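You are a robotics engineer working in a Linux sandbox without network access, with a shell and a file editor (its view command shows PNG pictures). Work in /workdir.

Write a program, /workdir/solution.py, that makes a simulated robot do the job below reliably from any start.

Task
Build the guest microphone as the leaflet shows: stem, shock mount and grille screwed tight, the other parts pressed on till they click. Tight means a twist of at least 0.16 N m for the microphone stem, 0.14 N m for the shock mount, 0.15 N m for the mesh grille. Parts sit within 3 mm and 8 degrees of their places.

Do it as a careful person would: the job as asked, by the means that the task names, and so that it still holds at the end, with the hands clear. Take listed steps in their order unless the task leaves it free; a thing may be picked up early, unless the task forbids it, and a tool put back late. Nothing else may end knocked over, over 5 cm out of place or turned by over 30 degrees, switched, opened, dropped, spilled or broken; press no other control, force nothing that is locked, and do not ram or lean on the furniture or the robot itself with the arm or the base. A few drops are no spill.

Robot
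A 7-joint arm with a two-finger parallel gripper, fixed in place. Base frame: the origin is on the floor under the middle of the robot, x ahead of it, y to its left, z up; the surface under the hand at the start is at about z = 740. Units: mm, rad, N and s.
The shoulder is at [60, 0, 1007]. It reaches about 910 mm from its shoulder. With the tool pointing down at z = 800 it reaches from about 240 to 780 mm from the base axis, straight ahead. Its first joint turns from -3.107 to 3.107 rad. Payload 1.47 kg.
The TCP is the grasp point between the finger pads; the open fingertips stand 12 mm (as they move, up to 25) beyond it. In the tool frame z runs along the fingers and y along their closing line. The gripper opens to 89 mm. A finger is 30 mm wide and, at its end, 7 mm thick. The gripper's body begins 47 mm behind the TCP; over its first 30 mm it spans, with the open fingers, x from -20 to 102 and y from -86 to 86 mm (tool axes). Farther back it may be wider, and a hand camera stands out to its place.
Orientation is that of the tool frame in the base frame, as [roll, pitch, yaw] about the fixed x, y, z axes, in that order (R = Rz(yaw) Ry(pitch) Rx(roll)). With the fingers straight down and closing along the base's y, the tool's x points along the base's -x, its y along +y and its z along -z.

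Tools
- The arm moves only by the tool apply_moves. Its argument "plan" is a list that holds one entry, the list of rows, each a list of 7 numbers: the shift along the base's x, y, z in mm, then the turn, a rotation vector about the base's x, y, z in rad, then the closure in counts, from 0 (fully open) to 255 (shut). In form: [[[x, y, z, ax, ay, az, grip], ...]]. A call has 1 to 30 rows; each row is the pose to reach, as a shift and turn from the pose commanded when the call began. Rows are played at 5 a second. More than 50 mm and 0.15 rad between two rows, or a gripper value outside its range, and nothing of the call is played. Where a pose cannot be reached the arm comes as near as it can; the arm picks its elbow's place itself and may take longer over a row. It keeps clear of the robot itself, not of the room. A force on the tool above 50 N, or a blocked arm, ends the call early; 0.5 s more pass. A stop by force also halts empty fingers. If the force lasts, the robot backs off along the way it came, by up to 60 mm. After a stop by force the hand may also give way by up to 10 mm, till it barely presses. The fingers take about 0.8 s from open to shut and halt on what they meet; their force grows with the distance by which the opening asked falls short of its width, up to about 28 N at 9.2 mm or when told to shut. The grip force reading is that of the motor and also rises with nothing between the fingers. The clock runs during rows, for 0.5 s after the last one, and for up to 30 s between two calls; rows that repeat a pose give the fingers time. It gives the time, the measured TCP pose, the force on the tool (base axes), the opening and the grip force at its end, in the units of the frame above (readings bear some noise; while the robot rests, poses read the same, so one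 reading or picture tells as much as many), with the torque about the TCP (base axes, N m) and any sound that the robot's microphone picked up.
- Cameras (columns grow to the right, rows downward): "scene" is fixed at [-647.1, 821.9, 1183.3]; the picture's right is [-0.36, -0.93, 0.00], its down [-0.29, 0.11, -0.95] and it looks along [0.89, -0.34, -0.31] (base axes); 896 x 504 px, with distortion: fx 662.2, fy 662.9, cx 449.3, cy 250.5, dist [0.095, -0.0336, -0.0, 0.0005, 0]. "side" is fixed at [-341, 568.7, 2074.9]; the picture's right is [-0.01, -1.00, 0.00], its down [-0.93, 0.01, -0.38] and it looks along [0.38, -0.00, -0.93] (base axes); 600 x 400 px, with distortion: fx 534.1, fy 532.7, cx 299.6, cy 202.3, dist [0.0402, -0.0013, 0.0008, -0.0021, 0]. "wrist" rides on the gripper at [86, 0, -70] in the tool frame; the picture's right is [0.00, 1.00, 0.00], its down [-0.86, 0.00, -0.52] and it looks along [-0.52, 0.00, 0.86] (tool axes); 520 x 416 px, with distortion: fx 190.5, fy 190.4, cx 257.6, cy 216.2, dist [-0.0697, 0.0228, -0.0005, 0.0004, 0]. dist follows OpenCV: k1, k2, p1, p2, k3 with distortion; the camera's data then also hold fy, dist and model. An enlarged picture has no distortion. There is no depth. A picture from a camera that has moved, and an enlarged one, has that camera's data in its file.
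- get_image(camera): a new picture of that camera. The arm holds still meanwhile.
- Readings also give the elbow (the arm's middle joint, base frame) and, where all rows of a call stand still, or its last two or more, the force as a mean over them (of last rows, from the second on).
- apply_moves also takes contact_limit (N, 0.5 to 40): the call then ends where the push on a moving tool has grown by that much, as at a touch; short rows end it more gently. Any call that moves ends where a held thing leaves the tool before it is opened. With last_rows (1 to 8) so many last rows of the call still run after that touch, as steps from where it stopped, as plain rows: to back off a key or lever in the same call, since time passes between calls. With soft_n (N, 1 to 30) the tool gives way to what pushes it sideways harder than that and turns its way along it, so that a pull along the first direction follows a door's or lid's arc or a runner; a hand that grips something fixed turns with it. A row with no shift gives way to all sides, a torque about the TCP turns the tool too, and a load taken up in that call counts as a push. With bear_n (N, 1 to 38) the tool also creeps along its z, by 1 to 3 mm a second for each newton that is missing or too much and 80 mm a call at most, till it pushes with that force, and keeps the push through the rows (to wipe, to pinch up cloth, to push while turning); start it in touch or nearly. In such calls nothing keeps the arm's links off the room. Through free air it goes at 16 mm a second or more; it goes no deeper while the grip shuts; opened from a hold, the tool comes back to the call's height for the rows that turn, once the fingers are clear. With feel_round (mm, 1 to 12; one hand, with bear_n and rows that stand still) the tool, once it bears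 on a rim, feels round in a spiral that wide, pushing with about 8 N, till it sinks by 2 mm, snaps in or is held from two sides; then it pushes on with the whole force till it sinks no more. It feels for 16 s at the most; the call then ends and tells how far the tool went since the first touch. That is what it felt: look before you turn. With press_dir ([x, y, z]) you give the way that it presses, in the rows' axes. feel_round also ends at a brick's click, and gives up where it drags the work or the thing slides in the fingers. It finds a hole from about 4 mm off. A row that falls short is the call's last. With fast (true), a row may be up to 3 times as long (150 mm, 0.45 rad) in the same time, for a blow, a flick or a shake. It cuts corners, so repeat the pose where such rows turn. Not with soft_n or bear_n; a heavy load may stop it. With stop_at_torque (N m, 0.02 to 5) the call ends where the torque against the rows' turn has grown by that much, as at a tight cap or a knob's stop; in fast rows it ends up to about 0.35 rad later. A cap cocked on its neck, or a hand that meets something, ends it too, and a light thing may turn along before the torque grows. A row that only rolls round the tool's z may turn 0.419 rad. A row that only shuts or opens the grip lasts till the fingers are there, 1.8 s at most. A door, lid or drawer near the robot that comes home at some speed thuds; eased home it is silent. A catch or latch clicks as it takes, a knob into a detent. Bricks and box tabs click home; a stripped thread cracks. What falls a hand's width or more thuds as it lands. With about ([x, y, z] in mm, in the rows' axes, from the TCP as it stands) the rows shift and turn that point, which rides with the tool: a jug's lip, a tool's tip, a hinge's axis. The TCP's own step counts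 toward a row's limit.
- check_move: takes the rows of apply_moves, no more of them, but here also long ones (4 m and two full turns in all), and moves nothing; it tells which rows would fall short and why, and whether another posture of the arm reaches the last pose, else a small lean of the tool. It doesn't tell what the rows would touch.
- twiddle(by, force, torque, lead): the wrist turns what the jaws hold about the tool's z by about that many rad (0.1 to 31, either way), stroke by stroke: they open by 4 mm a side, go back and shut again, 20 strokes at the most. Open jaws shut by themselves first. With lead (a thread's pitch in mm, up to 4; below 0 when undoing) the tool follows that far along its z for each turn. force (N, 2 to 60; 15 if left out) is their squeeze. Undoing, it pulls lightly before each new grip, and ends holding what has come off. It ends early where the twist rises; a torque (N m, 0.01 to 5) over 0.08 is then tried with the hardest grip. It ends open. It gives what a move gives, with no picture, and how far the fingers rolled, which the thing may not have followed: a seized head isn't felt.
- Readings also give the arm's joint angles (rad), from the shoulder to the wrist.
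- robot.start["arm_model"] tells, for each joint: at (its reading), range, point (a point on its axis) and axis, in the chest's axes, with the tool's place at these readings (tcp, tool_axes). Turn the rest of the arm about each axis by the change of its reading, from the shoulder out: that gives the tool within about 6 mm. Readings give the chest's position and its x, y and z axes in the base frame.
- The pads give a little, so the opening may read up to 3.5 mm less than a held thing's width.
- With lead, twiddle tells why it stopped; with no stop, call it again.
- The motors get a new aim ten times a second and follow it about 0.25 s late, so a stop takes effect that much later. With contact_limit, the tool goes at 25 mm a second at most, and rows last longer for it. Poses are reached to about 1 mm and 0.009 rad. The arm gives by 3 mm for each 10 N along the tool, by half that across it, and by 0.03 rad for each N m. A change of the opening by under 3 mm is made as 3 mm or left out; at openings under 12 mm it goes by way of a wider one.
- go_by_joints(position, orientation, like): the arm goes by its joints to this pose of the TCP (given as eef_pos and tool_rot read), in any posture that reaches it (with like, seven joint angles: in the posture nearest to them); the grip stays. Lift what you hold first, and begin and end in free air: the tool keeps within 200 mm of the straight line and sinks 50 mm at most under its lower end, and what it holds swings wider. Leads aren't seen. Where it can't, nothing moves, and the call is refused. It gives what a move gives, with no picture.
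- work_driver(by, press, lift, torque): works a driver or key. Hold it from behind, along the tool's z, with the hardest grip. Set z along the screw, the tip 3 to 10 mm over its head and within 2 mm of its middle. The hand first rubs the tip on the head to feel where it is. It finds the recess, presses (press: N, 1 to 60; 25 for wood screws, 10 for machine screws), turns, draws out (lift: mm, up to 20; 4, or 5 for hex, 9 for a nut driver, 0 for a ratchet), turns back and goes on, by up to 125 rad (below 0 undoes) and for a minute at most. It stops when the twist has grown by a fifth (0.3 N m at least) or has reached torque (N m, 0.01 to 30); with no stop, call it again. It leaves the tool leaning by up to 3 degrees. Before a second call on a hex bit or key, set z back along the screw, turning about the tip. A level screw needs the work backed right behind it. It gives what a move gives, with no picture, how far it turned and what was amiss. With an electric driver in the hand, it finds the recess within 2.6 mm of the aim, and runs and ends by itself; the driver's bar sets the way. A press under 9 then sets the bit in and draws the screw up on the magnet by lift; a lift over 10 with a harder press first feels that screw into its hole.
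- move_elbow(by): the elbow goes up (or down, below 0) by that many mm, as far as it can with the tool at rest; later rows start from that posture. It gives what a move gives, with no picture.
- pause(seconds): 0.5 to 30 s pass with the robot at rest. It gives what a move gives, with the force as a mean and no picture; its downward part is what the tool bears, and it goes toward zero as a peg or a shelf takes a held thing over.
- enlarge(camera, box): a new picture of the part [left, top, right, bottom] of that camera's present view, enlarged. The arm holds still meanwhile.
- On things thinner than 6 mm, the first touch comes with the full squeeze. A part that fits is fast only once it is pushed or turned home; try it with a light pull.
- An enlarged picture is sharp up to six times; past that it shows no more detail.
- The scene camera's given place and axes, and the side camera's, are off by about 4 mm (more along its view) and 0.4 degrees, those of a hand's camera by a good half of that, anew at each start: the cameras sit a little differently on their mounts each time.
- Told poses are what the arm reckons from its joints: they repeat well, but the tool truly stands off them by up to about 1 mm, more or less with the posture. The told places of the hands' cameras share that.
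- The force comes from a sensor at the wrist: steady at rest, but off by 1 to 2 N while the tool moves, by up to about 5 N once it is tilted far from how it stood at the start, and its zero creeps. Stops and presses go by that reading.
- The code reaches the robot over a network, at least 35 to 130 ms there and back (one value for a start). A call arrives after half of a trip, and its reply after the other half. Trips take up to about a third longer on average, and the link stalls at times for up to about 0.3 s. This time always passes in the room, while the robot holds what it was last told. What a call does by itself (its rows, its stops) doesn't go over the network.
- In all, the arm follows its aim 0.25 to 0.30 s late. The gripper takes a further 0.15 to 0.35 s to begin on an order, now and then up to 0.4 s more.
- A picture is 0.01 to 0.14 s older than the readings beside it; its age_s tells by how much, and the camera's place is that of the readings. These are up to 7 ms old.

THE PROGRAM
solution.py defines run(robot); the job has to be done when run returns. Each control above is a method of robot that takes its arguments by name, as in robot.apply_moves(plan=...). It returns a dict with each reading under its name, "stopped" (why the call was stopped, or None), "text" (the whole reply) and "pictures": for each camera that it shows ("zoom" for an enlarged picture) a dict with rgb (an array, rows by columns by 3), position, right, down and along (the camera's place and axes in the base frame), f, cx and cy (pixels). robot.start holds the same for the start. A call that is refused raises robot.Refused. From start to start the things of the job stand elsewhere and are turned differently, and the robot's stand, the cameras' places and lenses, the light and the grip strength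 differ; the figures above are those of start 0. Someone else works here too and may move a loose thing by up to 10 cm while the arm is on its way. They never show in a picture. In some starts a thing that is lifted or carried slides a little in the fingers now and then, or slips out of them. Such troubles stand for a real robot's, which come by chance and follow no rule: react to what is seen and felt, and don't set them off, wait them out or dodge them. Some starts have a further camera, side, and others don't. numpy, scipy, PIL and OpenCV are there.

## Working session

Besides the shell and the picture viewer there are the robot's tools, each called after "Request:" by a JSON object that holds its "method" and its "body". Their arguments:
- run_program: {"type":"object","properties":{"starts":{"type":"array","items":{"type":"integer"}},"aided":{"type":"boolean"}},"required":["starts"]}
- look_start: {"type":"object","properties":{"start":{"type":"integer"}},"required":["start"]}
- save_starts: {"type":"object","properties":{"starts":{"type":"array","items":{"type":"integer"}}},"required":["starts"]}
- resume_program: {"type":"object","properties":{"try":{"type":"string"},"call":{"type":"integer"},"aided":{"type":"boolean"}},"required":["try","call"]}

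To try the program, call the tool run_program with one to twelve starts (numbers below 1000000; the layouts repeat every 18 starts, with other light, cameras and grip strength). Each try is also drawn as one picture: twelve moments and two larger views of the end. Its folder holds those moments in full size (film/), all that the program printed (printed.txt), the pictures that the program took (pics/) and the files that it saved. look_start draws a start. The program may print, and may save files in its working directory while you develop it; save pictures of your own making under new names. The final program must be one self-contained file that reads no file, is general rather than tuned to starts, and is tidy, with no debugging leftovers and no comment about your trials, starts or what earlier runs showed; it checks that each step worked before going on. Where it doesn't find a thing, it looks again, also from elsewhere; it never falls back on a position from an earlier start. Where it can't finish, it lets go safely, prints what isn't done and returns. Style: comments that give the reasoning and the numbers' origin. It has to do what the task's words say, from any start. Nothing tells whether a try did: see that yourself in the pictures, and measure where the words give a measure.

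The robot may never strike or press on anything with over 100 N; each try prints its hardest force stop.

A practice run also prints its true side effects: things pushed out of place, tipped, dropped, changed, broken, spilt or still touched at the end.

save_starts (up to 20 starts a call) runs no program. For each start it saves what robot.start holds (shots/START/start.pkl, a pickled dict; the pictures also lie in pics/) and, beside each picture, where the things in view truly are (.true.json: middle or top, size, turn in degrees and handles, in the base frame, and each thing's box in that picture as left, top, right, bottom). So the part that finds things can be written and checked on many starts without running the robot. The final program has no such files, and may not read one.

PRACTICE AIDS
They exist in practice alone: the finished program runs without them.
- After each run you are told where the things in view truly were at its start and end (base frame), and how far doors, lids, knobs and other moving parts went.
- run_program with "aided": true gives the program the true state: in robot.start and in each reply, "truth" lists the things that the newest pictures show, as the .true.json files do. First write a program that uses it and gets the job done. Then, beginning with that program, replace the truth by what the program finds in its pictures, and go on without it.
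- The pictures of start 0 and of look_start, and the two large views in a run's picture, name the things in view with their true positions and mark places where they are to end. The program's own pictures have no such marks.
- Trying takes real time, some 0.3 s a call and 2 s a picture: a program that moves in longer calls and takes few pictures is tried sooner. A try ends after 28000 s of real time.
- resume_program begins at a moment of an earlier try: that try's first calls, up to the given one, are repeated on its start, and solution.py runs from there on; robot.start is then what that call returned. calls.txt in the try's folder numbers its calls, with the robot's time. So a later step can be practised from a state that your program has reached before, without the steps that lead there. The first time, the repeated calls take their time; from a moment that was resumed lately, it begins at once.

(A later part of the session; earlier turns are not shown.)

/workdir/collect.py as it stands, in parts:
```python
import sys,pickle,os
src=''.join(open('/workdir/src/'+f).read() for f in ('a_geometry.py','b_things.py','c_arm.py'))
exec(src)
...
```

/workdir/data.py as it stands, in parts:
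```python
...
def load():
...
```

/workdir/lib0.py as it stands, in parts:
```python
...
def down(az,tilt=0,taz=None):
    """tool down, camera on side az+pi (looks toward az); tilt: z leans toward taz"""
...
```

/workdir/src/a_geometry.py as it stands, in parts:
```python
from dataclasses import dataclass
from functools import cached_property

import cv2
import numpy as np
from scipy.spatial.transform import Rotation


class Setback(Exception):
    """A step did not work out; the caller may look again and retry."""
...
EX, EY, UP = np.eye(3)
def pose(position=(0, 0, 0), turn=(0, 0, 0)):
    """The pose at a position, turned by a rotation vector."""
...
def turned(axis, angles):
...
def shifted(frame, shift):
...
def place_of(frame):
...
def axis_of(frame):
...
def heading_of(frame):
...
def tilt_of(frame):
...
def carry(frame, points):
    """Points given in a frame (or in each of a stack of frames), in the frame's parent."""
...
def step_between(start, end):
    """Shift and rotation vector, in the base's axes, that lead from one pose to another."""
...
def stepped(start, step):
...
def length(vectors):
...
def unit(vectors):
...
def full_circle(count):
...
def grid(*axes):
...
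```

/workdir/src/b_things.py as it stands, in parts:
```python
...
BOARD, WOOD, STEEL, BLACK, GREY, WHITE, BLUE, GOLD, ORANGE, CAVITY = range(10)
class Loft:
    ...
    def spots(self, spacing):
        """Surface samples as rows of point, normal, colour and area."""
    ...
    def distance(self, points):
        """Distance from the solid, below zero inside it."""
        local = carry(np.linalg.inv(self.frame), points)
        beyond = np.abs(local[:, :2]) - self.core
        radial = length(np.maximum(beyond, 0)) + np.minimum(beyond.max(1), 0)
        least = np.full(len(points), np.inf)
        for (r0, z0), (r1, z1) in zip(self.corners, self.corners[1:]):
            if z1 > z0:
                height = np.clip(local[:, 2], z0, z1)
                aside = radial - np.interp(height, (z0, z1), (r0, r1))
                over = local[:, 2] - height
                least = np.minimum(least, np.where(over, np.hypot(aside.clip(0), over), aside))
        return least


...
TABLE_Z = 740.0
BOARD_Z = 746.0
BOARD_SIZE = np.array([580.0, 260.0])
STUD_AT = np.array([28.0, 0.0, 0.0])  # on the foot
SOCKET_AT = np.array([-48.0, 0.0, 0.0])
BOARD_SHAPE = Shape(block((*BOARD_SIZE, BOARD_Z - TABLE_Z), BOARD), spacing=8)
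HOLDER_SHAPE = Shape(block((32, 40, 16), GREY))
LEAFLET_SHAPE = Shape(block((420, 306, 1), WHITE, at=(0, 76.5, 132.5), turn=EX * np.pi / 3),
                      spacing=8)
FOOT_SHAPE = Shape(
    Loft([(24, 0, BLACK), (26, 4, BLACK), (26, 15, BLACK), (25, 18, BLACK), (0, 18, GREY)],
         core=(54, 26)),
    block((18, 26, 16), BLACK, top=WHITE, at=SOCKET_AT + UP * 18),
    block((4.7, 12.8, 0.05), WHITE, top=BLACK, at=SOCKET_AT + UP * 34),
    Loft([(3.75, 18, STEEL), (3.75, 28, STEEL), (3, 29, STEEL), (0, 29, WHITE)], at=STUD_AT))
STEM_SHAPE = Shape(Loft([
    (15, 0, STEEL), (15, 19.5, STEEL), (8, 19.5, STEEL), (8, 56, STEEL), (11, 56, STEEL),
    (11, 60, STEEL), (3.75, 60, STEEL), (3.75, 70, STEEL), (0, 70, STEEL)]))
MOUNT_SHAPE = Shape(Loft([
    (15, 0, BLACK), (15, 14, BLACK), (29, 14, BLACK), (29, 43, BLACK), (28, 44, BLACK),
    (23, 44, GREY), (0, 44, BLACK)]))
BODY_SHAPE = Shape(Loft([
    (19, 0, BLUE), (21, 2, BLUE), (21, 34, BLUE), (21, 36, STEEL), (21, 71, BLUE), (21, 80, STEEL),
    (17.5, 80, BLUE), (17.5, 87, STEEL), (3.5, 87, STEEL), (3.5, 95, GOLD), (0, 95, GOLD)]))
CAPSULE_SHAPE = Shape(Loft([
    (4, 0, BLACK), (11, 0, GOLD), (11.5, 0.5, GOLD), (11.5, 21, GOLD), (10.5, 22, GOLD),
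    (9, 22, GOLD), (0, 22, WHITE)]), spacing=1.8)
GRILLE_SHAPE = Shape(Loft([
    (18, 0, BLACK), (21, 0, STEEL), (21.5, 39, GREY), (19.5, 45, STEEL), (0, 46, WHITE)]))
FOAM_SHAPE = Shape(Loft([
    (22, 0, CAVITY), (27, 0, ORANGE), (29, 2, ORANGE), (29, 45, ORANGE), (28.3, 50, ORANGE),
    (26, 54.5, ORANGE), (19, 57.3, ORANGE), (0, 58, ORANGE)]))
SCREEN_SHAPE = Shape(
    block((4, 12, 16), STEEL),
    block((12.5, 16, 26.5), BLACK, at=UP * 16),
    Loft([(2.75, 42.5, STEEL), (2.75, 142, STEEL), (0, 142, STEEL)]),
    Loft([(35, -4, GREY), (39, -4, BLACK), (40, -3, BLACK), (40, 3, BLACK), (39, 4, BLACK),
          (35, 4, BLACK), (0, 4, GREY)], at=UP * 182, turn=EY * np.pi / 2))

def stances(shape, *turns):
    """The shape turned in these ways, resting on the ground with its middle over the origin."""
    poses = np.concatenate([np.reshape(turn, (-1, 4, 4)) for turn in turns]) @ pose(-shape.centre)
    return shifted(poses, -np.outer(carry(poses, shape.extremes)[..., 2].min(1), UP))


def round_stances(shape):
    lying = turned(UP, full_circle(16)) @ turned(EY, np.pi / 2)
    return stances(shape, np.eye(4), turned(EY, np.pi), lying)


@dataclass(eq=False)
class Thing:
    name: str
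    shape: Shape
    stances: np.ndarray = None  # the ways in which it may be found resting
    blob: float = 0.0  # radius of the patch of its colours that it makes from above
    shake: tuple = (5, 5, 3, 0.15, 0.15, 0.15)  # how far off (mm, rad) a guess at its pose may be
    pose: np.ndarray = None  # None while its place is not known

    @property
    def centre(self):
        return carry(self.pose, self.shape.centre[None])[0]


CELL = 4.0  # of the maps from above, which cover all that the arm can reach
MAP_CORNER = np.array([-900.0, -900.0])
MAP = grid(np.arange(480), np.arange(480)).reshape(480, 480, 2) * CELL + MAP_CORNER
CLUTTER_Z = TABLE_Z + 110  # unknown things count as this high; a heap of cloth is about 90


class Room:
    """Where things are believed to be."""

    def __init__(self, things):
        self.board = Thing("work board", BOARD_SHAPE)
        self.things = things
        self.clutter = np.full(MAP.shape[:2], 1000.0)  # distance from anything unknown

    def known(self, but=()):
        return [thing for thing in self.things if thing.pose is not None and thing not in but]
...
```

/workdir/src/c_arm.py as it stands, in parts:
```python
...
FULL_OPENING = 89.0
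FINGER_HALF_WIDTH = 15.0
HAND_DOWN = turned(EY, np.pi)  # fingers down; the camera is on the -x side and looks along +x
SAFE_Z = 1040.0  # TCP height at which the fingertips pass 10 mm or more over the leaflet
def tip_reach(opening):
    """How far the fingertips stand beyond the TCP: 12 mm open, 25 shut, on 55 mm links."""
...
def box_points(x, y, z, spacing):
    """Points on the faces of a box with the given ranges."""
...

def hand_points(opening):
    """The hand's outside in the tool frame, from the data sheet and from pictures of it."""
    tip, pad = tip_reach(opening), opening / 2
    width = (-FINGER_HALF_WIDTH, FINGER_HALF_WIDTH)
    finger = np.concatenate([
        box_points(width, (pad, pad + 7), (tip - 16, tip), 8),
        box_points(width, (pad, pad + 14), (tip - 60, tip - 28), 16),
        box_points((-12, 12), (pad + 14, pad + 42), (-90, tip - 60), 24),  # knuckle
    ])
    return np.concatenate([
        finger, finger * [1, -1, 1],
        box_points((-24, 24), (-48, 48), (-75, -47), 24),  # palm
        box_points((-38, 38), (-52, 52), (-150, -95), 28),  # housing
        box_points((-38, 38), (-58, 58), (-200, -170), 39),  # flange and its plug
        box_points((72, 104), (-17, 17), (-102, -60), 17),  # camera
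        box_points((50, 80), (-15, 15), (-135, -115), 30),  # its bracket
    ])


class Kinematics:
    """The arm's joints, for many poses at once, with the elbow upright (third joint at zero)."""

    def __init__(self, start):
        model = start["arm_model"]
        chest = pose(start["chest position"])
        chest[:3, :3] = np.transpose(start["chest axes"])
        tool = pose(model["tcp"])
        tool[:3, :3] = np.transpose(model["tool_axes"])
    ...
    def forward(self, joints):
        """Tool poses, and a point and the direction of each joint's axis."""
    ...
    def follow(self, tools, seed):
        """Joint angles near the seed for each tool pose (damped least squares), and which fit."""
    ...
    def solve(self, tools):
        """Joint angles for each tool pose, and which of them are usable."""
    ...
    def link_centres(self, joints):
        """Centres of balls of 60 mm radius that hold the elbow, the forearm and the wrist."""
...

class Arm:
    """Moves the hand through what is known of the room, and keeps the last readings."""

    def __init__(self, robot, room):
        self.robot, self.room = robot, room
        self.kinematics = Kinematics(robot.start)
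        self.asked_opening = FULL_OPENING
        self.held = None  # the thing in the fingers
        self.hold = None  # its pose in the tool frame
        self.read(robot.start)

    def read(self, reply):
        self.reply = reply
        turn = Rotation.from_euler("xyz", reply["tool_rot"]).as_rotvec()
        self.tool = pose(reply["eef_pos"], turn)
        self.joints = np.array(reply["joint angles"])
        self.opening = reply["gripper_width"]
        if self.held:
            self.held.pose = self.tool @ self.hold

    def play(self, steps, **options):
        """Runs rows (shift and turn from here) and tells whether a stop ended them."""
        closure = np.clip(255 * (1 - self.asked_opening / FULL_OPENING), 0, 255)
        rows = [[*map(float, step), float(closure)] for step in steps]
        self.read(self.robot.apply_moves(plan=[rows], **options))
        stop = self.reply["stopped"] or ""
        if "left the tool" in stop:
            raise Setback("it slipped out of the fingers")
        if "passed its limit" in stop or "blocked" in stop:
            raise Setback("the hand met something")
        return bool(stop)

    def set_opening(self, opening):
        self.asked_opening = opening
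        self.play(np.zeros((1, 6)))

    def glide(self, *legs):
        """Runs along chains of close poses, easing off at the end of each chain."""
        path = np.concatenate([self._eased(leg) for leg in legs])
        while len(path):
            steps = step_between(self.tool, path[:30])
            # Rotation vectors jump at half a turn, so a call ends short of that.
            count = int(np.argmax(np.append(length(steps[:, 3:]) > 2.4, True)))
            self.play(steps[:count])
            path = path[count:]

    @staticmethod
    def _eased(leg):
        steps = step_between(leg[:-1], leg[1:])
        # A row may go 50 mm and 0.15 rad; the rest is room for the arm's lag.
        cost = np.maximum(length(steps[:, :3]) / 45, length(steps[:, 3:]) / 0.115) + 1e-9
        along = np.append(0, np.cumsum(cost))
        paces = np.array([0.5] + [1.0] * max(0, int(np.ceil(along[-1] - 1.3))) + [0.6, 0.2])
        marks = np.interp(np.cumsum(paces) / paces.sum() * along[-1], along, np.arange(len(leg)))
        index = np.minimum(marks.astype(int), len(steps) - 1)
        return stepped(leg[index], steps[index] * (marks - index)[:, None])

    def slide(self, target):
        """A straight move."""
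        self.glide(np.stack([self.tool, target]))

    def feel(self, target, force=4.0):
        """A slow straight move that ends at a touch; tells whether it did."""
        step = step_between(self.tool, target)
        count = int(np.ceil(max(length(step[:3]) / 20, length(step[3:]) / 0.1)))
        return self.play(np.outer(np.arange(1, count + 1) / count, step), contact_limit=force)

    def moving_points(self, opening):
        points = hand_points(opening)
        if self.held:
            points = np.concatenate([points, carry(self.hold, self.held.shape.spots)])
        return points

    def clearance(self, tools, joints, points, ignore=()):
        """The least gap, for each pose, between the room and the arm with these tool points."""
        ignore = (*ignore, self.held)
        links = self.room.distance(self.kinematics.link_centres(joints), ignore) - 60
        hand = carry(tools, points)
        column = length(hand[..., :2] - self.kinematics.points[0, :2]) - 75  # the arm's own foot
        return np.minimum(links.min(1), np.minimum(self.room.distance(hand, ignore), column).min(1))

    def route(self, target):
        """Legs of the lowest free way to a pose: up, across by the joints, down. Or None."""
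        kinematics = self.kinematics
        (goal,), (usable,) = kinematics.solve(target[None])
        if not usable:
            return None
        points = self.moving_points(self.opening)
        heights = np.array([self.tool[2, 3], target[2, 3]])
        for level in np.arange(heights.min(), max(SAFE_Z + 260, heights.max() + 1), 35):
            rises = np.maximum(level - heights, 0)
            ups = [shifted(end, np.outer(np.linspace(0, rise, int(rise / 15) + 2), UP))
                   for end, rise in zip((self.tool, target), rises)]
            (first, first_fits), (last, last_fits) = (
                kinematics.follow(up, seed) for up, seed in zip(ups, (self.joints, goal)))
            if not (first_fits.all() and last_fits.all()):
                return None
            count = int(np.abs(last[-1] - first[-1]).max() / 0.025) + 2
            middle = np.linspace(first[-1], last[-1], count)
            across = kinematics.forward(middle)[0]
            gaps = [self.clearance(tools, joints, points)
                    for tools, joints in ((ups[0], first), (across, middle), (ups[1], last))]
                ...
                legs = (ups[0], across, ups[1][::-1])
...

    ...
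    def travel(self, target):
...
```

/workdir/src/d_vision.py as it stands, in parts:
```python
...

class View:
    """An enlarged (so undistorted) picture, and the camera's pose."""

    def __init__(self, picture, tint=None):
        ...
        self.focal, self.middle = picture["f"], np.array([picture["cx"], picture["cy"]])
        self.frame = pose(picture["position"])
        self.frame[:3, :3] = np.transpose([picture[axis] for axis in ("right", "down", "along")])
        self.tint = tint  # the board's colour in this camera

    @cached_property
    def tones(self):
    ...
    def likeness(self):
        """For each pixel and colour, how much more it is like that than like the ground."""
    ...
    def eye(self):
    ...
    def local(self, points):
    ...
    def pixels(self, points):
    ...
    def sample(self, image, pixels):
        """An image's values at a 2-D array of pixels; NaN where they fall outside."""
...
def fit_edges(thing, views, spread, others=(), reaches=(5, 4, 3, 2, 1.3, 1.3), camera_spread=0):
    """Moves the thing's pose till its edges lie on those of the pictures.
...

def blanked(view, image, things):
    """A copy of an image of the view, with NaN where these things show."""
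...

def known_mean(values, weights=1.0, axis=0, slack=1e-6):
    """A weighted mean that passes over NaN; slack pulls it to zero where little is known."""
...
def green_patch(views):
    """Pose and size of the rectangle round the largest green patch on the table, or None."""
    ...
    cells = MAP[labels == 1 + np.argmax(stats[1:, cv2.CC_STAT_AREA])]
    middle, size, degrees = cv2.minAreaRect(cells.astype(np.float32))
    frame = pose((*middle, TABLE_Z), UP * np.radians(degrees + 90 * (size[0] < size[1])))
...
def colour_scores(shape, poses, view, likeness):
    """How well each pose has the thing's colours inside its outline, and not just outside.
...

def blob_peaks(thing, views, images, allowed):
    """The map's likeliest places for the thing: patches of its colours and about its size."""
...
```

```bash
cd /workdir && python - <<'E'
import re
s=open('src/a_geometry.py').read()
s=s.replace("from functools import cached_property\n","from functools import cache, cached_property\nfrom itertools import product\n")
s=s.replace("import numpy as np\n","import numpy as np\nfrom numpy.linalg import inv\n")
open('src/a_geometry.py','w').write(s)
for f in ('b_things','c_arm','d_vision'):
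    s=open(f'src/{f}.py').read().replace('np.linalg.inv(','inv(')
    open(f'src/{f}.py','w').write(s)

s=open('src/b_things.py').read()
s=s[:s.index('def stances(')]+'''def stances(shape, *turns):
    """The shape turned in these ways, with its middle at the origin."""
    return np.concatenate([np.reshape(turn, (-1, 4, 4)) for turn in turns]) @ pose(-shape.centre)


@dataclass(eq=False)
class Thing:
    name: str
    shape: Shape
    stances: np.ndarray = None  # the ways in which it may be found resting, in the board's axes
    blob: float = 0.0  # radius of the patch of its colours that it makes from above
    shake: tuple = (4, 4, 3, 0.12, 0.12, 0.12)  # how far off (mm, rad) a guess at its pose may be
    pose: np.ndarray = None  # None while its place is not known

    @property
    def centre(self):
        return carry(self.pose, self.shape.centre[None])[0]


@dataclass(eq=False)
class Part(Thing):
    seat: np.ndarray = None  # where the middle of its underside belongs, on the foot
    entry: float = 0.0  # how far over that it first meets what it goes on
    rest: float = 0.0  # how far over it the part comes to rest, till it is screwed or pressed
    width: float = 0.0  # between the pads
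    waist: float = 0.0  # the height on its axis at which the fingers take it
    spins: int = 16  # so many turns about its axis are alike
    twist: float = 0.0  # that makes it tight (N m); none for a part that clicks
    lead: float = 0.0  # of its thread
    crown: float = 0.0  # the height of the face on which fingertips can press it
    squeeze: float = 0.0  # the opening that holds it; shut for all but the soft foam


def round_part(name, shape, blob, seat, **facts):
    """A part that may stand, lean over an edge of the board, stand on its head or lie."""
    quarters, sixteenths = turned(UP, full_circle(4)), turned(UP, full_circle(16))
    turns = np.eye(4), quarters @ turned(EY, 0.25), HAND_DOWN, sixteenths @ turned(EY, np.pi / 2)
    return Part(name, shape, stances(shape, *turns), blob, seat=STUD_AT + UP * seat, **facts)


def make_parts():
    """The parts in the leaflet's order. Pads reach 12 mm past the waist, which leaves the
    fingertips 4 mm or more short of what the part goes on."""
    return [
        round_part("microphone stem", STEM_SHAPE, 18, seat=18, entry=11, rest=4, width=30,
                   waist=16, twist=0.16, lead=1.25),
        round_part("shock mount", MOUNT_SHAPE, 29, seat=78, entry=10, rest=4, width=58,
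                   waist=24, twist=0.14, lead=1.25),
        round_part("microphone body", BODY_SHAPE, 28, seat=96, entry=26, rest=3, width=42,
                   waist=58, crown=87),
        round_part("microphone capsule", CAPSULE_SHAPE, 12, seat=183, entry=8, rest=3, width=23,
                   waist=16, crown=22),
        round_part("mesh grille", GRILLE_SHAPE, 21, seat=176, entry=29, rest=3, width=43,
                   waist=26, twist=0.15, lead=1.0),
        round_part("foam cover", FOAM_SHAPE, 29, seat=178.5, entry=43.5, rest=2, width=58,
                   waist=42, crown=58, squeeze=55),
        Part("pop screen", SCREEN_SHAPE, stances(SCREEN_SHAPE, turned(UP, full_circle(24)[:12])),
             18, (4, 4, 0.5, 0.01, 0.01, 0.15), seat=SOCKET_AT + UP * 18.5, entry=15.5, rest=3,
             width=8, waist=206, spins=2, crown=222),
    ]


CELL = 4.0  # of the maps from above, which cover all that the arm can reach
MAP_CORNER = np.array([-900.0, -900.0])
MAP = np.pad(grid(*[np.arange(480) * CELL] * 2) + MAP_CORNER, [(0, 0), (0, 1)]).reshape(480, 480, 3)
CLUTTER_Z = TABLE_Z + 110  # unknown things count as this high; a heap of cloth is about 90


class Room:
    """Where things are believed to be."""

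    def __init__(self):
        self.board = Thing("work board", BOARD_SHAPE)
        self.foot = Thing("microphone foot", FOOT_SHAPE,
                          stances(FOOT_SHAPE, turned(UP, full_circle(24))), 55,
                          (10, 10, 0, 0, 0, 0.15))
        self.leaflet = Thing("leaflet", LEAFLET_SHAPE,
                             stances(LEAFLET_SHAPE, turned(UP, np.linspace(-0.6, 0.6, 11))), 0,
                             (15, 15, 0, 0, 0, 0.08))
        self.holder = Thing("pop screen's holder", HOLDER_SHAPE)
        self.parts = make_parts()
        self.built = []  # the parts that are home
        self.clutter = np.full(MAP.shape[:2], 1000.0)  # distance from anything unknown

    def known(self, but=()):
        things = [self.foot, self.leaflet, self.holder, *self.parts]
        return [thing for thing in things if thing.pose is not None and thing not in but]

    def home(self, part):
        return self.foot.pose @ pose(part.seat)

    def follow_foot(self):
        for part in self.built:
            part.pose = None if self.foot.pose is None else self.home(part)

    def on_board(self, points):
        """Points in the board's frame: x along it, y away from the robot."""
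        return carry(inv(self.board.pose), points.reshape(-1, 3)).reshape(points.shape)

    def beyond_board(self, points):
        """How far points lie outside the board's edge; below zero over the board."""
        return (np.abs(self.on_board(points)[..., :2]) - BOARD_SIZE / 2).max(-1)

    def height(self, points):
        """Of points over the table or the board."""
        return points[..., 2] - np.where(self.beyond_board(points) < 0, BOARD_Z, TABLE_Z)

    def settled(self, shape, poses):
        """The poses, raised or lowered till the shape rests on the table or the board."""
        return shifted(poses, -self.height(carry(poses, shape.extremes)).min(-1)[..., None] * UP)

    def distance(self, points, ignore=()):
        """Distance of points from the nearest thing that stands on the table or the board."""
        cells = ((points[..., :2] - MAP_CORNER) / CELL).round().astype(int).clip(0, len(MAP) - 1)
        least = np.hypot(self.clutter[cells[..., 0], cells[..., 1]],
                         (points[..., 2] - CLUTTER_Z).clip(0))
        for thing in self.known(ignore):
            least = np.minimum(least, thing.shape.distance(thing.pose, points))
        return least
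'''
s=s.replace("HAND_DOWN, sixteenths","turned(EY, np.pi), sixteenths").replace('''    turns = np.eye(4), quarters @ turned(EY, 0.25), turned(EY, np.pi), sixteenths @ turned(EY, np.pi / 2)
''','''    turns = (np.eye(4), quarters @ turned(EY, 0.25), turned(EY, np.pi),
             sixteenths @ turned(EY, np.pi / 2))
''')
open('src/b_things.py','w').write(s)

s=open('src/c_arm.py').read()
a=s.index('def hand_points'); b=s.index('class Kinematics')
s=s[:a]+'''def gripper_pieces(opening):
    """The gripper's outside in the tool frame, from the data sheet and from pictures of it."""
    tip, pad = tip_reach(opening), opening / 2
    width = (-FINGER_HALF_WIDTH, FINGER_HALF_WIDTH)
    finger = np.concatenate([box_points(width, (pad, pad + 7), (tip - 16, tip), 8),
                             box_points(width, (pad, pad + 14), (tip - 60, tip - 28), 16)])
    knuckle = box_points((-12, 12), (pad + 14, pad + 42), (-90, tip - 60), 24)
    palm = box_points((-24, 24), (-48, 48), (-75, -47), 24)
    return [finger, finger * [1, -1, 1], knuckle, knuckle * [1, -1, 1], palm]


def hand_points(opening):
    return np.concatenate([
        *gripper_pieces(opening),
        box_points((-38, 38), (-52, 52), (-150, -95), 28),  # housing
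        box_points((-38, 38), (-58, 58), (-200, -170), 39),  # flange and its plug
        box_points((72, 104), (-17, 17), (-102, -60), 17),  # camera
        box_points((50, 80), (-15, 15), (-135, -115), 30),  # its bracket
    ])


'''+s[b:]
s=s[:s.index('class Arm:')]+'''class Arm:
    """Moves the hand through what is known of the room, and keeps the last readings."""

    def __init__(self, robot, room):
        self.robot, self.room = robot, room
        self.kinematics = Kinematics(robot.start)
        self.asked_opening = FULL_OPENING
        self.held = None  # the part in the fingers
        self.hold = None  # its pose in the tool frame
        self.clicks = 0  # heard so far
        self.read(robot.start)

    def read(self, reply):
        self.reply = reply
        turn = Rotation.from_euler("xyz", reply["tool_rot"]).as_rotvec()
        self.tool = pose(reply["eef_pos"], turn)
        self.joints = np.array(reply["joint angles"])
        self.opening = reply["gripper_width"]
        self.clicks += any(sound in str(reply.get("heard")) for sound in ("snap", "click"))
        if self.held:
            self.held.pose = self.tool @ self.hold

    def play(self, steps, **options):
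        """Runs rows (shift and turn from here) and tells whether a stop ended them."""
        closure = np.clip(255 * (1 - self.asked_opening / FULL_OPENING), 0, 255)
        rows = [[*map(float, step), float(closure)] for step in steps]
        try:
            self.read(self.robot.apply_moves(plan=[rows], **options))
        except self.robot.Refused as refusal:
            raise Setback(f"a move was refused ({refusal})") from refusal
        stop = self.reply["stopped"] or ""
        if self.held and ("left the tool" in stop or self.opening < self.held.width / 2):
            self.held = None
            raise Setback("it slipped out of the fingers")
        if "passed its limit" in stop or "blocked" in stop:
            raise Setback("the hand met something")
        return bool(stop)

    def set_opening(self, opening):
        self.asked_opening = min(opening, FULL_OPENING)
        self.play(np.zeros((1, 6)))

    def glide(self, *legs):
        """Runs along chains of close poses, easing off at the end of each chain."""
        path = np.concatenate([self._eased(leg) for leg in legs])
        while len(path):
            steps = step_between(self.tool, path[:30])
            # Rotation vectors jump at half a turn, so a call ends short of that.
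            count = int(np.argmax(np.append(length(steps[:, 3:]) > 2.4, True)))
            self.play(steps[:count])
            if length(place_of(self.tool) - place_of(path[count - 1])) > 12:
                raise Setback("the arm fell short of its aim")
            path = path[count:]

    @staticmethod
    def _eased(leg):
        steps = step_between(leg[:-1], leg[1:])
        # A row may go 50 mm and 0.15 rad; the rest is room for the arm's lag.
        cost = np.maximum(length(steps[:, :3]) / 45, length(steps[:, 3:]) / 0.115) + 1e-9
        along = np.append(0, np.cumsum(cost))
        paces = np.array([0.5] + [1.0] * max(0, int(np.ceil(along[-1] - 1.3))) + [0.6, 0.2])
        marks = np.interp(np.cumsum(paces) / paces.sum() * along[-1], along, np.arange(len(leg)))
        index = np.minimum(marks.astype(int), len(steps) - 1)
        return stepped(leg[index], steps[index] * (marks - index)[:, None])

    def slide(self, target):
        """A straight move."""
        self.glide(np.stack([self.tool, target]))

    def feel(self, target, pace=20.0, force=3.5):
        """A straight move, by pace mm a row, that ends at a touch; tells whether it did.

        The force reads up to 2 N off on the move, so a lighter touch could not be trusted.
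        """
        step = step_between(self.tool, target)
        count = int(np.clip(np.ceil(max(length(step[:3]) / pace, length(step[3:]) / 0.1)), 1, 30))
        return self.play(np.outer(np.arange(1, count + 1) / count, step), contact_limit=force)

    def moving_points(self):
        points = hand_points(self.opening)
        if self.held:
            shape = self.held.shape
            points = np.r_[points, carry(self.hold, np.r_[shape.extremes, shape.spots[:100]])]
        return points

    def gaps(self, tools, joints, points, ignore=()):
        """For each pose: the gaps between things and the arm, which carries these points in its
        tool frame, and the arm's least height over the table."""
        room, ignore = self.room, (*ignore, self.held)
        links, hand = self.kinematics.link_centres(joints), carry(tools, points)
        column = length(hand[..., :2] - self.kinematics.points[0, :2]) - 75  # the arm's own foot
        gaps = np.c_[room.distance(links, ignore) - 60,
                     np.minimum(room.distance(hand, ignore), column)]
        return gaps, np.minimum(room.height(links).min(1) - 60, room.height(hand).min(1))

    def ranked(self, paths, points, margin, ignore=(), merits=0.0):
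        """Of short paths (a stack of stacks of poses), those that the arm can follow with a
        margin to all things. First come those with most air round them and least travel."""
        keep = np.flatnonzero(self.room.height(carry(paths, points)).min(axis=(1, 2)) > 1.5)
        if len(keep):
            joints, usable = self.kinematics.solve(paths[keep].reshape(-1, 4, 4))
            usable = usable.reshape(len(keep), -1).all(1)
            keep, joints = keep[usable], joints.reshape(len(keep), -1, 7)[usable]
        if not len(keep):
            return paths[keep]
        gaps, heights = self.gaps(paths[keep].reshape(-1, 4, 4), joints.reshape(-1, 7), points, ignore)
        gaps, heights = gaps.reshape(len(keep), -1), heights.reshape(len(keep), -1)
        free = (gaps.min(1) > margin) & (heights.min(1) > 1.5)
        cost = (np.sqrt(((30 - gaps).clip(0) ** 2).sum(1)) / 10
                + 2 * length(joints[:, 0] - self.joints)
                + 10 * (np.abs(joints[..., 6]).max(1) - 2.4).clip(0)  # the last joint near its stop
                - np.broadcast_to(merits, len(paths))[keep])
        return paths[keep[free][np.argsort(cost[free])]]

    def route(self, target):
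        """Legs of the lowest free way to a pose: up, across by the joints, down. Or None."""
        kinematics, points = self.kinematics, self.moving_points()
        goal = kinematics.solve(target[None])[0][0]
        heights = np.array([self.tool[2, 3], target[2, 3]])
        for level in np.arange(heights.min(), max(SAFE_Z + 260, heights.max() + 1), 25):
            rises = np.maximum(level - heights, 0)
            ups = [shifted(end, np.outer(np.linspace(0, rise, int(rise / 15) + 2), UP))
                   for end, rise in zip((self.tool, target), rises)]
            (first, first_fits), (last, last_fits) = (
                kinematics.follow(up, seed) for up, seed in zip(ups, (self.joints, goal)))
            if not (first_fits.all() and last_fits.all()):
                return None
            count = int(np.abs(last[-1] - first[-1]).max() / 0.025) + 2
            middle = np.linspace(first[-1], last[-1], count)
            across = kinematics.forward(middle)[0]
            # Across, the hand keeps 18 mm of air, and stays higher than any loose part, since one
            # may have been moved unseen. Up and down, it keeps no less air than at the ends.
            gaps, over_table = self.gaps(across, middle, points)
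            if gaps.min() < 18 or over_table.min() < 64:
                continue
            ends = [self.gaps(up, joints, points)[0].min(1) for up, joints in zip(ups, (first, last))]
            if all(gaps.min() >= min(12, gaps[0] - 2) for gaps in ends):
                across[0], across[-1] = ups[0][-1], ups[1][-1]
                legs = (ups[0], across, ups[1][::-1])
                return [leg for leg, wanted in zip(legs, (rises[0], 1, rises[1])) if wanted]
        return None

    def allows(self, poses):
        """Asks the robot whether it can follow these poses without meeting itself."""
        rows = [[*map(float, step), 0.0] for step in step_between(self.tool, poses)]
        try:
            return "fall short" not in self.robot.check_move(plan=[rows])["text"]
        except self.robot.Refused:
            return False

    def go_to_first(self, paths):
        """Goes to the start of the first of these paths to which there is a way; gives that path,
        or None."""
        for path in paths[:8]:
            legs = self.route(path[0])
            if legs:
                way = np.concatenate(legs)
                if self.allows(np.r_[way[np.linspace(0, len(way) - 1, 16).astype(int)], path]):
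                    self.glide(*legs)
                    return path
        return None
'''
open('src/c_arm.py','w').write(s)

s=open('src/d_vision.py').read()
s=s.replace('''        self.frame = pose(picture["position"])
        self.frame[:3, :3] = np.transpose([picture[axis] for axis in ("right", "down", "along")])
        self.tint = tint  # the board's colour in this camera
''','''        self.frame = camera_pose(picture)
        self.tint = tint  # the board's colour in this camera
''').replace('''class View:
''','''def camera_pose(picture):
    frame = pose(picture["position"])
    frame[:3, :3] = np.transpose([picture[axis] for axis in ("right", "down", "along")])
    return frame


class View:
''')
a=s.index('def blanked'); b=s.index('def known_mean')
s=s[:a]+'''def hulls_of(things):
    return [carry(thing.pose, hull) for thing in things for hull in thing.shape.hulls]


def blanked(view, image, hulls):
    """A copy of an image of the view, with NaN where the solids round these point sets show."""
    mask = np.zeros(image.shape[:2], np.uint8)
    for points in hulls:
        points = points[view.local(points)[:, 2] > 10]
        if len(points) > 2:
            cv2.fillConvexPoly(mask, cv2.convexHull(view.pixels(points).astype(np.int32)), 1)
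    image = image.astype(np.float32)
    image[cv2.dilate(mask, np.ones((5, 5), np.uint8)) > 0] = np.nan
    return image


def from_above(views, images, height):
    """The images as maps of a level plane; NaN where one does not show it."""
    return np.array([view.sample(image, view.pixels(MAP + UP * height))
                     for view, image in zip(views, images)])


'''+s[b:]
s=s.replace("cv2.minAreaRect(cells.astype(np.float32))","cv2.minAreaRect(cells[:, :2].astype(np.float32))")
s=s[:s.index('def blob_peaks')]+'''class Search:
    """Looks for one thing in a set of views, leaving out where some other things show.

    Patches of its colours give places; there each stance is scored by colour, the best are shaken
    into better poses, and their edges decide.
    """

    def __init__(self, thing, views, room, left_out=()):
        self.thing, self.shape, self.views, self.room = thing, thing.shape, views, room
        self.images = []
        for view in views:  # with a last layer for any of its colours
            any_colour = view.likeness[..., np.unique(self.shape.colours)].max(2)
            image = np.dstack([view.likeness, any_colour])
            self.images.append(blanked(view, image, hulls_of(left_out)))

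    def colour(self, poses):
        scores, shares = np.swapaxes([colour_scores(self.shape, poses, view, image)
                                      for view, image in zip(self.views, self.images)], 0, 1)
        return known_mean(scores, shares ** 2, slack=0.1)

    def places(self, allowed):
        """The likeliest of the map's allowed cells: patches of its colours and about its size."""
        height = BOARD_Z + min(self.shape.centre[2], 18)
        layers = [image[..., -1].copy() for image in self.images]
        plan, size = known_mean(from_above(self.views, layers, height)), self.thing.blob / CELL
        blobs = (cv2.GaussianBlur(plan, (0, 0), 0.6 * size)
                 - cv2.GaussianBlur(plan, (0, 0), 1.5 * size))
        peaks = allowed & (blobs > 0.04) & (blobs == cv2.dilate(blobs, np.ones((7, 7), np.uint8)))
        return MAP[peaks][np.argsort(-blobs[peaks])[:5]]

    def guesses(self, places, offsets):
        """Rough poses at these places: the best standing, lying and upside-down ones."""
        kinds = np.round(tilt_of(self.thing.stances) / (np.pi / 2))
        found = []
        for place in places:
            poses = pose(place + offsets, UP * heading_of(self.room.board.pose))[:, None]
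            poses = self.room.settled(self.shape, poses @ self.thing.stances)
            scores = self.colour(poses.reshape(-1, 4, 4)).reshape(poses.shape[:2])
            order = np.argsort(-scores.max(0))
            for kind in np.unique(kinds):
                found += [(scores[:, k].max(), poses[scores[:, k].argmax(), k])
                          for k in order[kinds[order] == kind][:2]]
        found.sort(key=lambda entry: -entry[0])
        return [self.shaken(guess) for score, guess in found[:7] if score > 0.5 * found[0][0]]

    def shaken(self, guess):
        """Moves a pose to the mean of the best of many near ones, in narrowing rounds."""
        random = np.random.default_rng(0)

        def moved(steps):
            centre = carry(guess, self.shape.centre[None])[0]
            poses = pose(centre + steps[..., :3], steps[..., 3:]) @ pose(-centre) @ guess
            return self.room.settled(self.shape, poses)

        for width in (1, 0.6, 0.3):
            steps = random.normal(size=(100, 6)) * self.thing.shake * width
            guess = moved(steps[np.argsort(-self.colour(moved(steps)))[:12]].mean(0))
        return guess

    def best(self, guesses):
        """The merit (colour score plus share of edges found) and the pose of the best guess."""
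        others, results = self.room.known(but=[self.thing]), [(0.0, None)]
        for guess in guesses:
            trial = Thing(self.thing.name, self.shape, pose=guess)
            support, _ = fit_edges(trial, self.views, self.thing.shake, others)
            doubt = 0.1 * (tilt_of(trial.pose) > 2.4)  # parts are seldom left on their heads
            results.append((self.colour(trial.pose[None])[0] + support - doubt, trial.pose))
        return max(results, key=lambda result: result[0])
'''
open('src/d_vision.py','w').write(s)
E
cat > src/e_eyes.py <<'E'


# ----------------------------------------------------------------------------------------------
# Looking for things with the hand's camera
# ----------------------------------------------------------------------------------------------

LEAST_MERIT = 0.6  # a thing seen in its true pose scores 0.8 to 1.5, a wrong guess below 0.6
LEAST_SUPPORT = 0.25  # edges found: 0.35 to 0.8 of a thing that is there, under 0.2 of one gone
LEVEL_SPREAD = np.array([1, 1, 0, 0, 0, 0.015])  # of a thing that rests flat: x, y and heading


class Eyes:
    def __init__(self, robot, arm, room):
        self.robot, self.arm, self.room = robot, arm, room
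        self.lens = robot.start["pictures"]["wrist"]
        self.mounting = inv(arm.tool) @ camera_pose(self.lens)  # as told, in the tool frame
        self.correction = None  # of that, once it has been measured
        self.tint = None
        self.surveys = 0
        # The board shows in the first pictures well enough to tell where to look closer.
        patch = green_patch([View(picture) for picture in robot.start["pictures"].values()])
        ahead = np.arctan2(arm.tool[1, 3], arm.tool[0, 3])
        under_hand = turned(UP, ahead - np.pi / 2) @ pose((0, 500, TABLE_Z))
        room.board.pose = patch[0] if patch else under_hand

    def take(self, box):
        """An enlarged picture, with the gripper blanked out."""
        reply = self.robot.enlarge(camera="wrist", box=[float(side) for side in box])
        view = View(reply["pictures"]["zoom"], self.tint)
        if self.correction is not None:
            view.frame = view.frame @ self.correction
        pieces = [carry(self.arm.tool, piece) for piece in gripper_pieces(self.arm.opening)]
        view.logs = blanked(view, view.logs, pieces)
        return view

    def zoom(self, point, radius):
        """A picture of a ball round a point."""
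        lens, (rows, columns) = self.lens, self.lens["rgb"].shape[:2]
        seen = carry(inv(self.arm.tool @ self.mounting), point[None])[0]
        depth = max(seen[2], 30)
        ray = np.clip(seen[:2] / depth, -1.3, 1.3)
        bend = 1 + lens["dist"][0] * (ray @ ray) + lens["dist"][1] * (ray @ ray) ** 2
        middle = np.array([lens["cx"], lens["cy"]]) + lens["f"] * ray * bend
        # Off the axis a ball's picture is stretched; past six times there is no more detail.
        half = max(lens["f"] * radius / depth * np.sqrt(1 + ray @ ray), rows / 12)
        half = min(half, rows / 2) * np.array([columns / rows, 1])
        middle = np.clip(middle, half, np.array([columns, rows]) - half)
        return self.take([*(middle - half), *(middle + half)])

    def sweep(self):
        """Wide pictures of the board from three stations; each sweep turns the hand otherwise."""
        arm, (rows, columns) = self.arm, self.lens["rgb"].shape[:2]
        turn = (0, 0.7, -0.7, 1.5, -1.5)[self.surveys % 5]
        self.surveys += 1
        # With the camera on the far side and a lean of 0.2 rad, the picture above the fingers
        # spans the table from its near edge to the leaflet.
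        hand = turned(EX, 0.2) @ turned(UP, turn - np.pi / 2) @ HAND_DOWN
        views = []
        for along in (-170, 0, 170):
            offsets = grid([0, -40, 40], [0, -50, 50], [0, 60])
            stations = self.room.board.pose @ pose(offsets + (along, -60, SAFE_Z + 20 - TABLE_Z))
            paths = arm.ranked((stations @ hand)[:, None], arm.moving_points(), 20,
                               merits=-length(offsets))
            if arm.go_to_first(paths) is not None:
                views += [self.take([left * columns, 0, (left + 0.59) * columns, 0.59 * rows])
                          for left in (0, 0.41)]
        return views

    def find_board(self):
        """Sweeps till the pictures hold the whole board, and gives them."""
        board = self.room.board
        for _ in range(6):
            views = self.sweep()
            patch = green_patch(views) if views else None
            if patch is None:
                board.pose = turned(UP, 1.0) @ board.pose  # look further round the robot
                continue
            moved = length(place_of(patch[0]) - place_of(board.pose))
            board.pose = patch[0]
            if moved < 100 and np.abs(patch[1] - BOARD_SIZE).max() < 40:
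                self.tint = np.median(np.concatenate([view.tones[view.green] for view in views]), 0)
                for view in views:
                    view.tint = self.tint
                return views
        raise Setback("the work board is not in sight")

    def spot(self, thing, views, allowed):
        search = Search(thing, views, self.room, left_out=self.room.known(but=[thing]))
        if thing.blob:
            offsets = grid(*[[-0.5, 0, 0.5]] * 2, [0]) * thing.blob
            guesses = search.guesses(search.places(allowed), offsets)
        else:  # too large to make a patch of its own: try it everywhere
            guesses = search.guesses([np.zeros(3)], MAP[::7, ::7][allowed[::7, ::7]])
        merit, found = search.best(guesses)
        thing.pose = found if merit > 0.75 * LEAST_MERIT else None

    def survey(self):
        """Finds anew all that is loose on and round the board."""
        room = self.room
        views = self.find_board()
        loose = [part for part in room.parts if part not in room.built and part is not self.arm.held]
        for thing in [room.foot, room.leaflet, *loose]:
            thing.pose = None
        room.follow_foot()
        cells = room.on_board(MAP)
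        near = room.beyond_board(MAP) < 220
        self.spot(room.foot, views, near)
        room.follow_foot()
        if room.foot.pose is None:
            raise Setback("the microphone foot is not in sight")
        self.spot(room.leaflet, views, (np.abs(cells[..., :2] - (0, 310)) < (250, 130)).all(2))
        # Large and plainly coloured parts go first, so that they can't be taken for the others.
        screen = room.parts[-1]
        for part in sorted(loose, key=lambda part: (part is not screen, part.twist > 0, -part.blob)):
            self.spot(part, views, near)
            if part is screen and screen.pose is not None and room.holder.pose is None:
                room.holder.pose = screen.pose
        self.map_clutter(views)
        if self.correction is None:
            self.calibrate(views)

    def map_clutter(self, views):
        """Marks the cells that no picture shows as bare table or board, or as a known thing."""
        room = self.room
        bare = [blanked(view, view.likeness[..., [BOARD, WOOD]].max(2), hulls_of(room.known()))
                for view in views]
        maps = from_above(views, bare, TABLE_Z)
        unknown = np.isfinite(maps).any(0) & (np.nan_to_num(maps).max(0) < 0.25)
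        unknown &= room.on_board(MAP)[..., 1] > -BOARD_SIZE[1] / 2  # nearer lies the floor
        # What is under 20 mm wide is a shadow or a fringe.
        unknown = cv2.morphologyEx(unknown.astype(np.uint8), cv2.MORPH_OPEN, np.ones((5, 5), np.uint8))
        room.clutter = cv2.distanceTransform(1 - unknown, cv2.DIST_L2, 5).clip(0, 250) * CELL

    def calibrate(self, far_views):
        """Measures how the camera sits on the hand: the foot must be in one place in the far
        pictures, and in near ones with the hand rolled all round."""
        arm, room, foot = self.arm, self.room, self.room.foot
        views = list(far_views)
        outward = np.arctan2(foot.centre[1], foot.centre[0])
        for roll in (0.8, 2.3, -0.8, -2.3):
            stations = (pose(foot.centre + np.outer((145, 200, 260), UP))
                        @ turned(UP, outward + np.pi + roll) @ HAND_DOWN)
            paths = arm.ranked(stations[:, None], arm.moving_points(), 25, merits=(40, 20, 0))
            if arm.go_to_first(paths) is not None:
                views.append(self.zoom(foot.centre, 95))
        # The data sheet puts the camera's seat within about 2.5 mm and 0.005 rad.
        _, self.correction = fit_edges(foot, views, 5 * LEVEL_SPREAD, room.known(but=[foot]),
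                                       (5, 4, 3, 2, 2, 1.3, 1.3), [2.5] * 3 + [0.005] * 3)
        room.follow_foot()
        for thing in [room.board, *room.known(but=[foot, room.holder, *room.built])]:
            spread = 5 * LEVEL_SPREAD if thing is room.board else thing.shake
            fit_edges(thing, far_views, spread, room.known(but=[thing]))

    def close_views(self, thing):
        """Pictures of a thing from three sides, from as near as the arm can safely come."""
        arm, centre, radius = self.arm, thing.centre, thing.shape.radius
        across = np.cross(unit(centre * (1, 1, 0)), UP)
        hands = (turned(across, np.array([0, 0.45]))[:, None] @ turned(UP, full_circle(12))
                 @ HAND_DOWN).reshape(-1, 4, 4)
        # Where in the picture the thing shall be (above the fingers), and how far off.
        aims = unit(grid([-0.45, 0, 0.45], [-0.6, -0.3, 0], [1]))
        aims = np.concatenate([aims * (distance + 1.2 * radius) for distance in (160, 260)])
        places = centre - carry(hands @ self.mounting, aims)
        tools = shifted(hands[:, None], places).reshape(-1, 4, 4)
        sights = place_of(tools @ self.mounting) - centre
        lines = centre + sights[:, None] * np.linspace(0.15, 1, 18)[:, None]
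        openness = self.room.distance(lines, ignore=[thing, arm.held]).min(1).clip(0, 25)
        # From about 30 degrees off the vertical both a part's top and its side show.
        merits = openness - length(sights) / 25 - 30 * np.abs(np.arccos(unit(sights)[:, 2]) - 0.52)
        views = []
        for _ in range(3):
            apart = np.min([length(unit(sights) - unit(view.eye - centre)) for view in views]
                           + [np.full(len(tools), 0.7)], axis=0)
            paths = arm.ranked(tools[:, None], arm.moving_points(), 25, merits=merits + 50 * apart)
            if arm.go_to_first(paths) is not None:
                views.append(self.zoom(centre, radius + 20))
        return views

    def inspect(self, part):
        """Takes a close look where the part is believed to be; tells whether it is there."""
        views = self.close_views(part)
        if not views:
            return False
        search = Search(part, views, self.room)
        guesses = search.guesses([part.centre], grid(*[[-7, 0, 7]] * 2, [0]))
        merit, found = search.best([part.pose, *guesses])
        if merit > LEAST_MERIT:
            part.pose = found
        return merit > LEAST_MERIT

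    def locate(self, part):
        for attempt in range(4):
            if attempt or part.pose is None:
                self.survey()
            if part.pose is not None and self.inspect(part):
                return
        raise Setback("it is nowhere in sight")

    def check(self, thing, view, spread):
        """Corrects a thing's pose from one picture; tells whether the thing is there."""
        trial = Thing(thing.name, thing.shape, pose=thing.pose)
        support, _ = fit_edges(trial, [view], spread, self.room.known(but=[thing]))
        if support > LEAST_SUPPORT:
            thing.pose = trial.pose
        return support > LEAST_SUPPORT

    def check_hold(self, views):
        """Corrects the held part's pose in the fingers, where it may slide and swing between the
        pads but hardly move across them."""
        arm = self.arm
        trial, frames = Thing(arm.held.name, arm.held.shape, pose=arm.hold), []
        for view in views:
            frames.append(view.frame)
            view.frame = inv(arm.tool) @ view.frame
        support, _ = fit_edges(trial, views, (2.5, 0.4, 2.5, 0.004, 0.05, 0.004))
        for view, frame in zip(views, frames):
            view.frame = frame
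        if support > LEAST_SUPPORT:
            arm.hold = trial.pose
            arm.held.pose = arm.tool @ arm.hold
        return support > LEAST_SUPPORT
E
cat > t6.py <<'E'
# offline: close-view hypothesis test
from dev import *
import sys
D=load(); C=pickle.load(open('cal.pkl','rb')); PO=pickle.load(open('poses.pkl','rb'))
rng=np.random.default_rng(1)
for n in list(D)[int(sys.argv[1])::2]:
    d=D[n]; tr=d['shots'][-1]['truth']; t0=time.time()
    W=[View(s['pic']) for s in d['shots'] if s['tag']=='wide']
    tint=np.median(np.concatenate([v.tones[v.green] for v in W]),0)
    room=Room(); b=tr['green work board']; room.board.pose=pose((*b['centre'][:2],740),UP*np.radians(b['yaw']))
    out=f'{n}'
    for p in room.parts:
        V=[View(s['pic'],tint) for s in d['shots'] if s['tag']==p.name]
        if not V or (n,p.name) not in PO: continue
        for v in V: v.frame=v.frame@C[n]
        t=tr[p.name]; S=Search(p,V,room); G=S.guesses([np.array(t['centre'])+rng.normal(size=3)*3],grid(*[[-7,0,7]]*2,[0]))
        R=sorted([S.best([g]) for g in G],key=lambda r:-r[0]); R=[r for r in R if r[1] is not None]
        if not R: out+=f' {p.name[-5:]} NONE'; continue
        p.pose=R[0][1]; e=length(p.centre-t['centre'])
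        A=lambda P,Q:np.degrees(np.arccos(np.clip(axis_of(P)@axis_of(Q),-1,1)))
        ang=A(p.pose,PO[n,p.name]); alt=[r[0] for r in R if A(r[1],p.pose)>8]
        out+=f" |{'BAD' if e>2.5 or ang>3.5 else ''} {p.name[-4:]} {R[0][0]:.2f}/{alt[0] if alt else 0:.2f} {e:.1f} {ang:.0f}"
        p.pose=None
    print(out,round(time.time()-t0),flush=True)
E
(OMP_NUM_THREADS=1 python t6.py 0 > o0.txt 2>&1 &  OMP_NUM_THREADS=1 python t6.py 1 > o1.txt 2>&1; wait); cat o0.txt o1.txt
```

```text
0 | stem 1.12/0.79 1.9 0 | ount 1.53/0.89 2.1 0 | body 1.35/0.00 2.1 0 | sule 1.47/0.66 1.8 0 | ille 1.30/0.00 2.0 0 | over 1.41/0.84 2.3 0 |BAD reen 1.16/0.00 2.7 0 3
19 | stem 1.12/0.76 0.8 0 | body 1.34/0.00 0.8 0 | sule 1.52/0.00 1.5 0 | ille 1.10/0.00 1.9 0 | over 1.16/0.78 1.8 0 | reen 1.13/0.00 1.7 0 2
22 | stem 1.18/0.78 1.1 0 | ount 1.49/0.89 1.6 0 | body 1.31/0.00 0.1 0 | sule 1.41/0.00 0.8 1 | ille 1.31/0.00 0.6 0 |BAD over 1.14/0.80 2.9 0 | reen 1.10/0.00 1.7 0 3
24 | stem 1.10/0.77 1.3 0 | ount 1.57/0.88 1.2 0 | body 1.42/0.00 1.1 0 | sule 1.46/0.00 1.6 0 | ille 1.32/0.00 0.9 0 | over 1.32/0.81 2.2 0 | reen 1.16/0.00 0.9 0 3
26 | stem 1.15/0.76 1.7 0 | ount 1.44/0.92 2.2 0 | body 1.35/0.00 1.9 0 |BAD sule 1.48/0.00 2.5 1 | ille 1.27/0.00 1.7 1 | over 1.39/0.83 1.6 0 | reen 0.98/0.00 1.9 0 2
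28 | stem 1.16/0.79 1.0 0 | ount 1.52/0.89 1.5 0 | body 1.23/0.00 1.5 0 |BAD sule 1.34/0.00 2.5 2 | ille 1.18/0.00 1.4 0 |BAD over 1.22/0.78 2.7 0 | reen 1.04/0.00 0.9 0 3
30 | stem 1.11/0.64 1.7 0 | ount 1.63/0.93 1.1 0 | body 1.37/0.00 0.9 0 | sule 1.44/0.00 2.1 0 | ille 1.28/0.00 0.3 0 | over 1.34/0.81 2.0 0 | reen 1.23/0.00 2.0 0 3
32 | stem 1.14/0.80 1.2 0 | ount 1.46/0.77 2.2 0 | body 1.22/0.00 2.2 0 | sule 1.24/0.00 1.7 1 | ille 1.28/0.00 1.8 0 | over 1.32/0.84 0.9 0 | reen 1.09/0.00 1.7 0 3
35 | stem 1.08/0.70 1.7 0 |BAD ount 1.39/0.84 2.5 0 | body 1.31/0.00 1.7 0 | sule 1.38/0.59 2.5 0 | ille 1.14/0.00 2.1 0 |BAD over 1.07/0.76 2.7 0 |BAD reen 0.98/0.00 3.3 0 3
3 | stem 1.10/0.73 1.5 0 | ount 1.56/1.10 2.2 0 | body 1.29/0.00 1.7 0 | sule 1.36/0.00 1.6 0 | ille 1.25/0.00 0.6 0 | over 1.31/0.78 1.0 0 | reen 1.05/0.00 1.4 0 3
20 | stem 1.12/0.73 1.0 0 | ount 1.54/1.00 1.6 0 | body 1.45/0.00 1.7 0 | sule 1.51/0.00 1.6 0 | ille 1.14/0.00 1.0 0 |BAD over 1.24/0.87 3.4 0 | reen 1.20/0.00 1.6 0 2
23 | stem 1.16/0.77 1.4 0 | ount 1.58/1.11 1.4 0 | body 1.42/0.00 1.5 0 | sule 1.53/0.00 0.9 0 | ille 1.23/0.00 1.1 0 | over 1.22/0.79 1.2 0 | reen 1.12/0.00 1.2 0 3
25 | stem 1.13/0.78 0.7 0 | ount 1.56/0.94 0.9 0 | body 1.31/0.65 1.0 0 | sule 1.54/0.00 1.2 0 | ille 1.27/0.00 0.4 0 | over 1.38/0.80 1.4 0 | reen 1.17/0.00 1.2 0 2
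27 | stem 1.07/0.75 1.2 0 | ount 1.43/1.13 1.7 0 | body 1.35/0.00 2.0 0 |BAD sule 1.11/0.89 1.6 179 | ille 1.33/0.00 2.0 0 | over 1.21/0.81 1.8 0 | reen 1.17/0.00 1.6 0 2
29 | stem 1.22/0.80 0.9 0 | ount 1.54/0.91 0.8 0 | body 1.45/0.69 0.9 0 | sule 1.55/0.00 0.6 0 | ille 1.33/0.00 1.0 0 | over 1.43/0.83 1.9 0 | reen 1.06/0.00 1.1 0 3
31 |BAD stem 0.69/0.65 5.8 170 | ount 1.56/0.85 1.4 0 | body 1.30/0.66 1.4 0 | sule 1.38/0.00 0.9 2 | ille 1.28/0.00 1.1 1 | over 1.23/0.80 1.1 0 | reen 1.02/0.00 1.8 0 2
33 | stem 1.18/0.74 1.5 0 | ount 1.62/0.91 1.5 0 | body 1.35/0.00 1.6 0 | sule 1.52/0.00 1.8 0 | ille 1.34/0.00 1.1 0 | over 1.30/0.78 1.2 0 | reen 1.16/0.00 1.8 0 3
```

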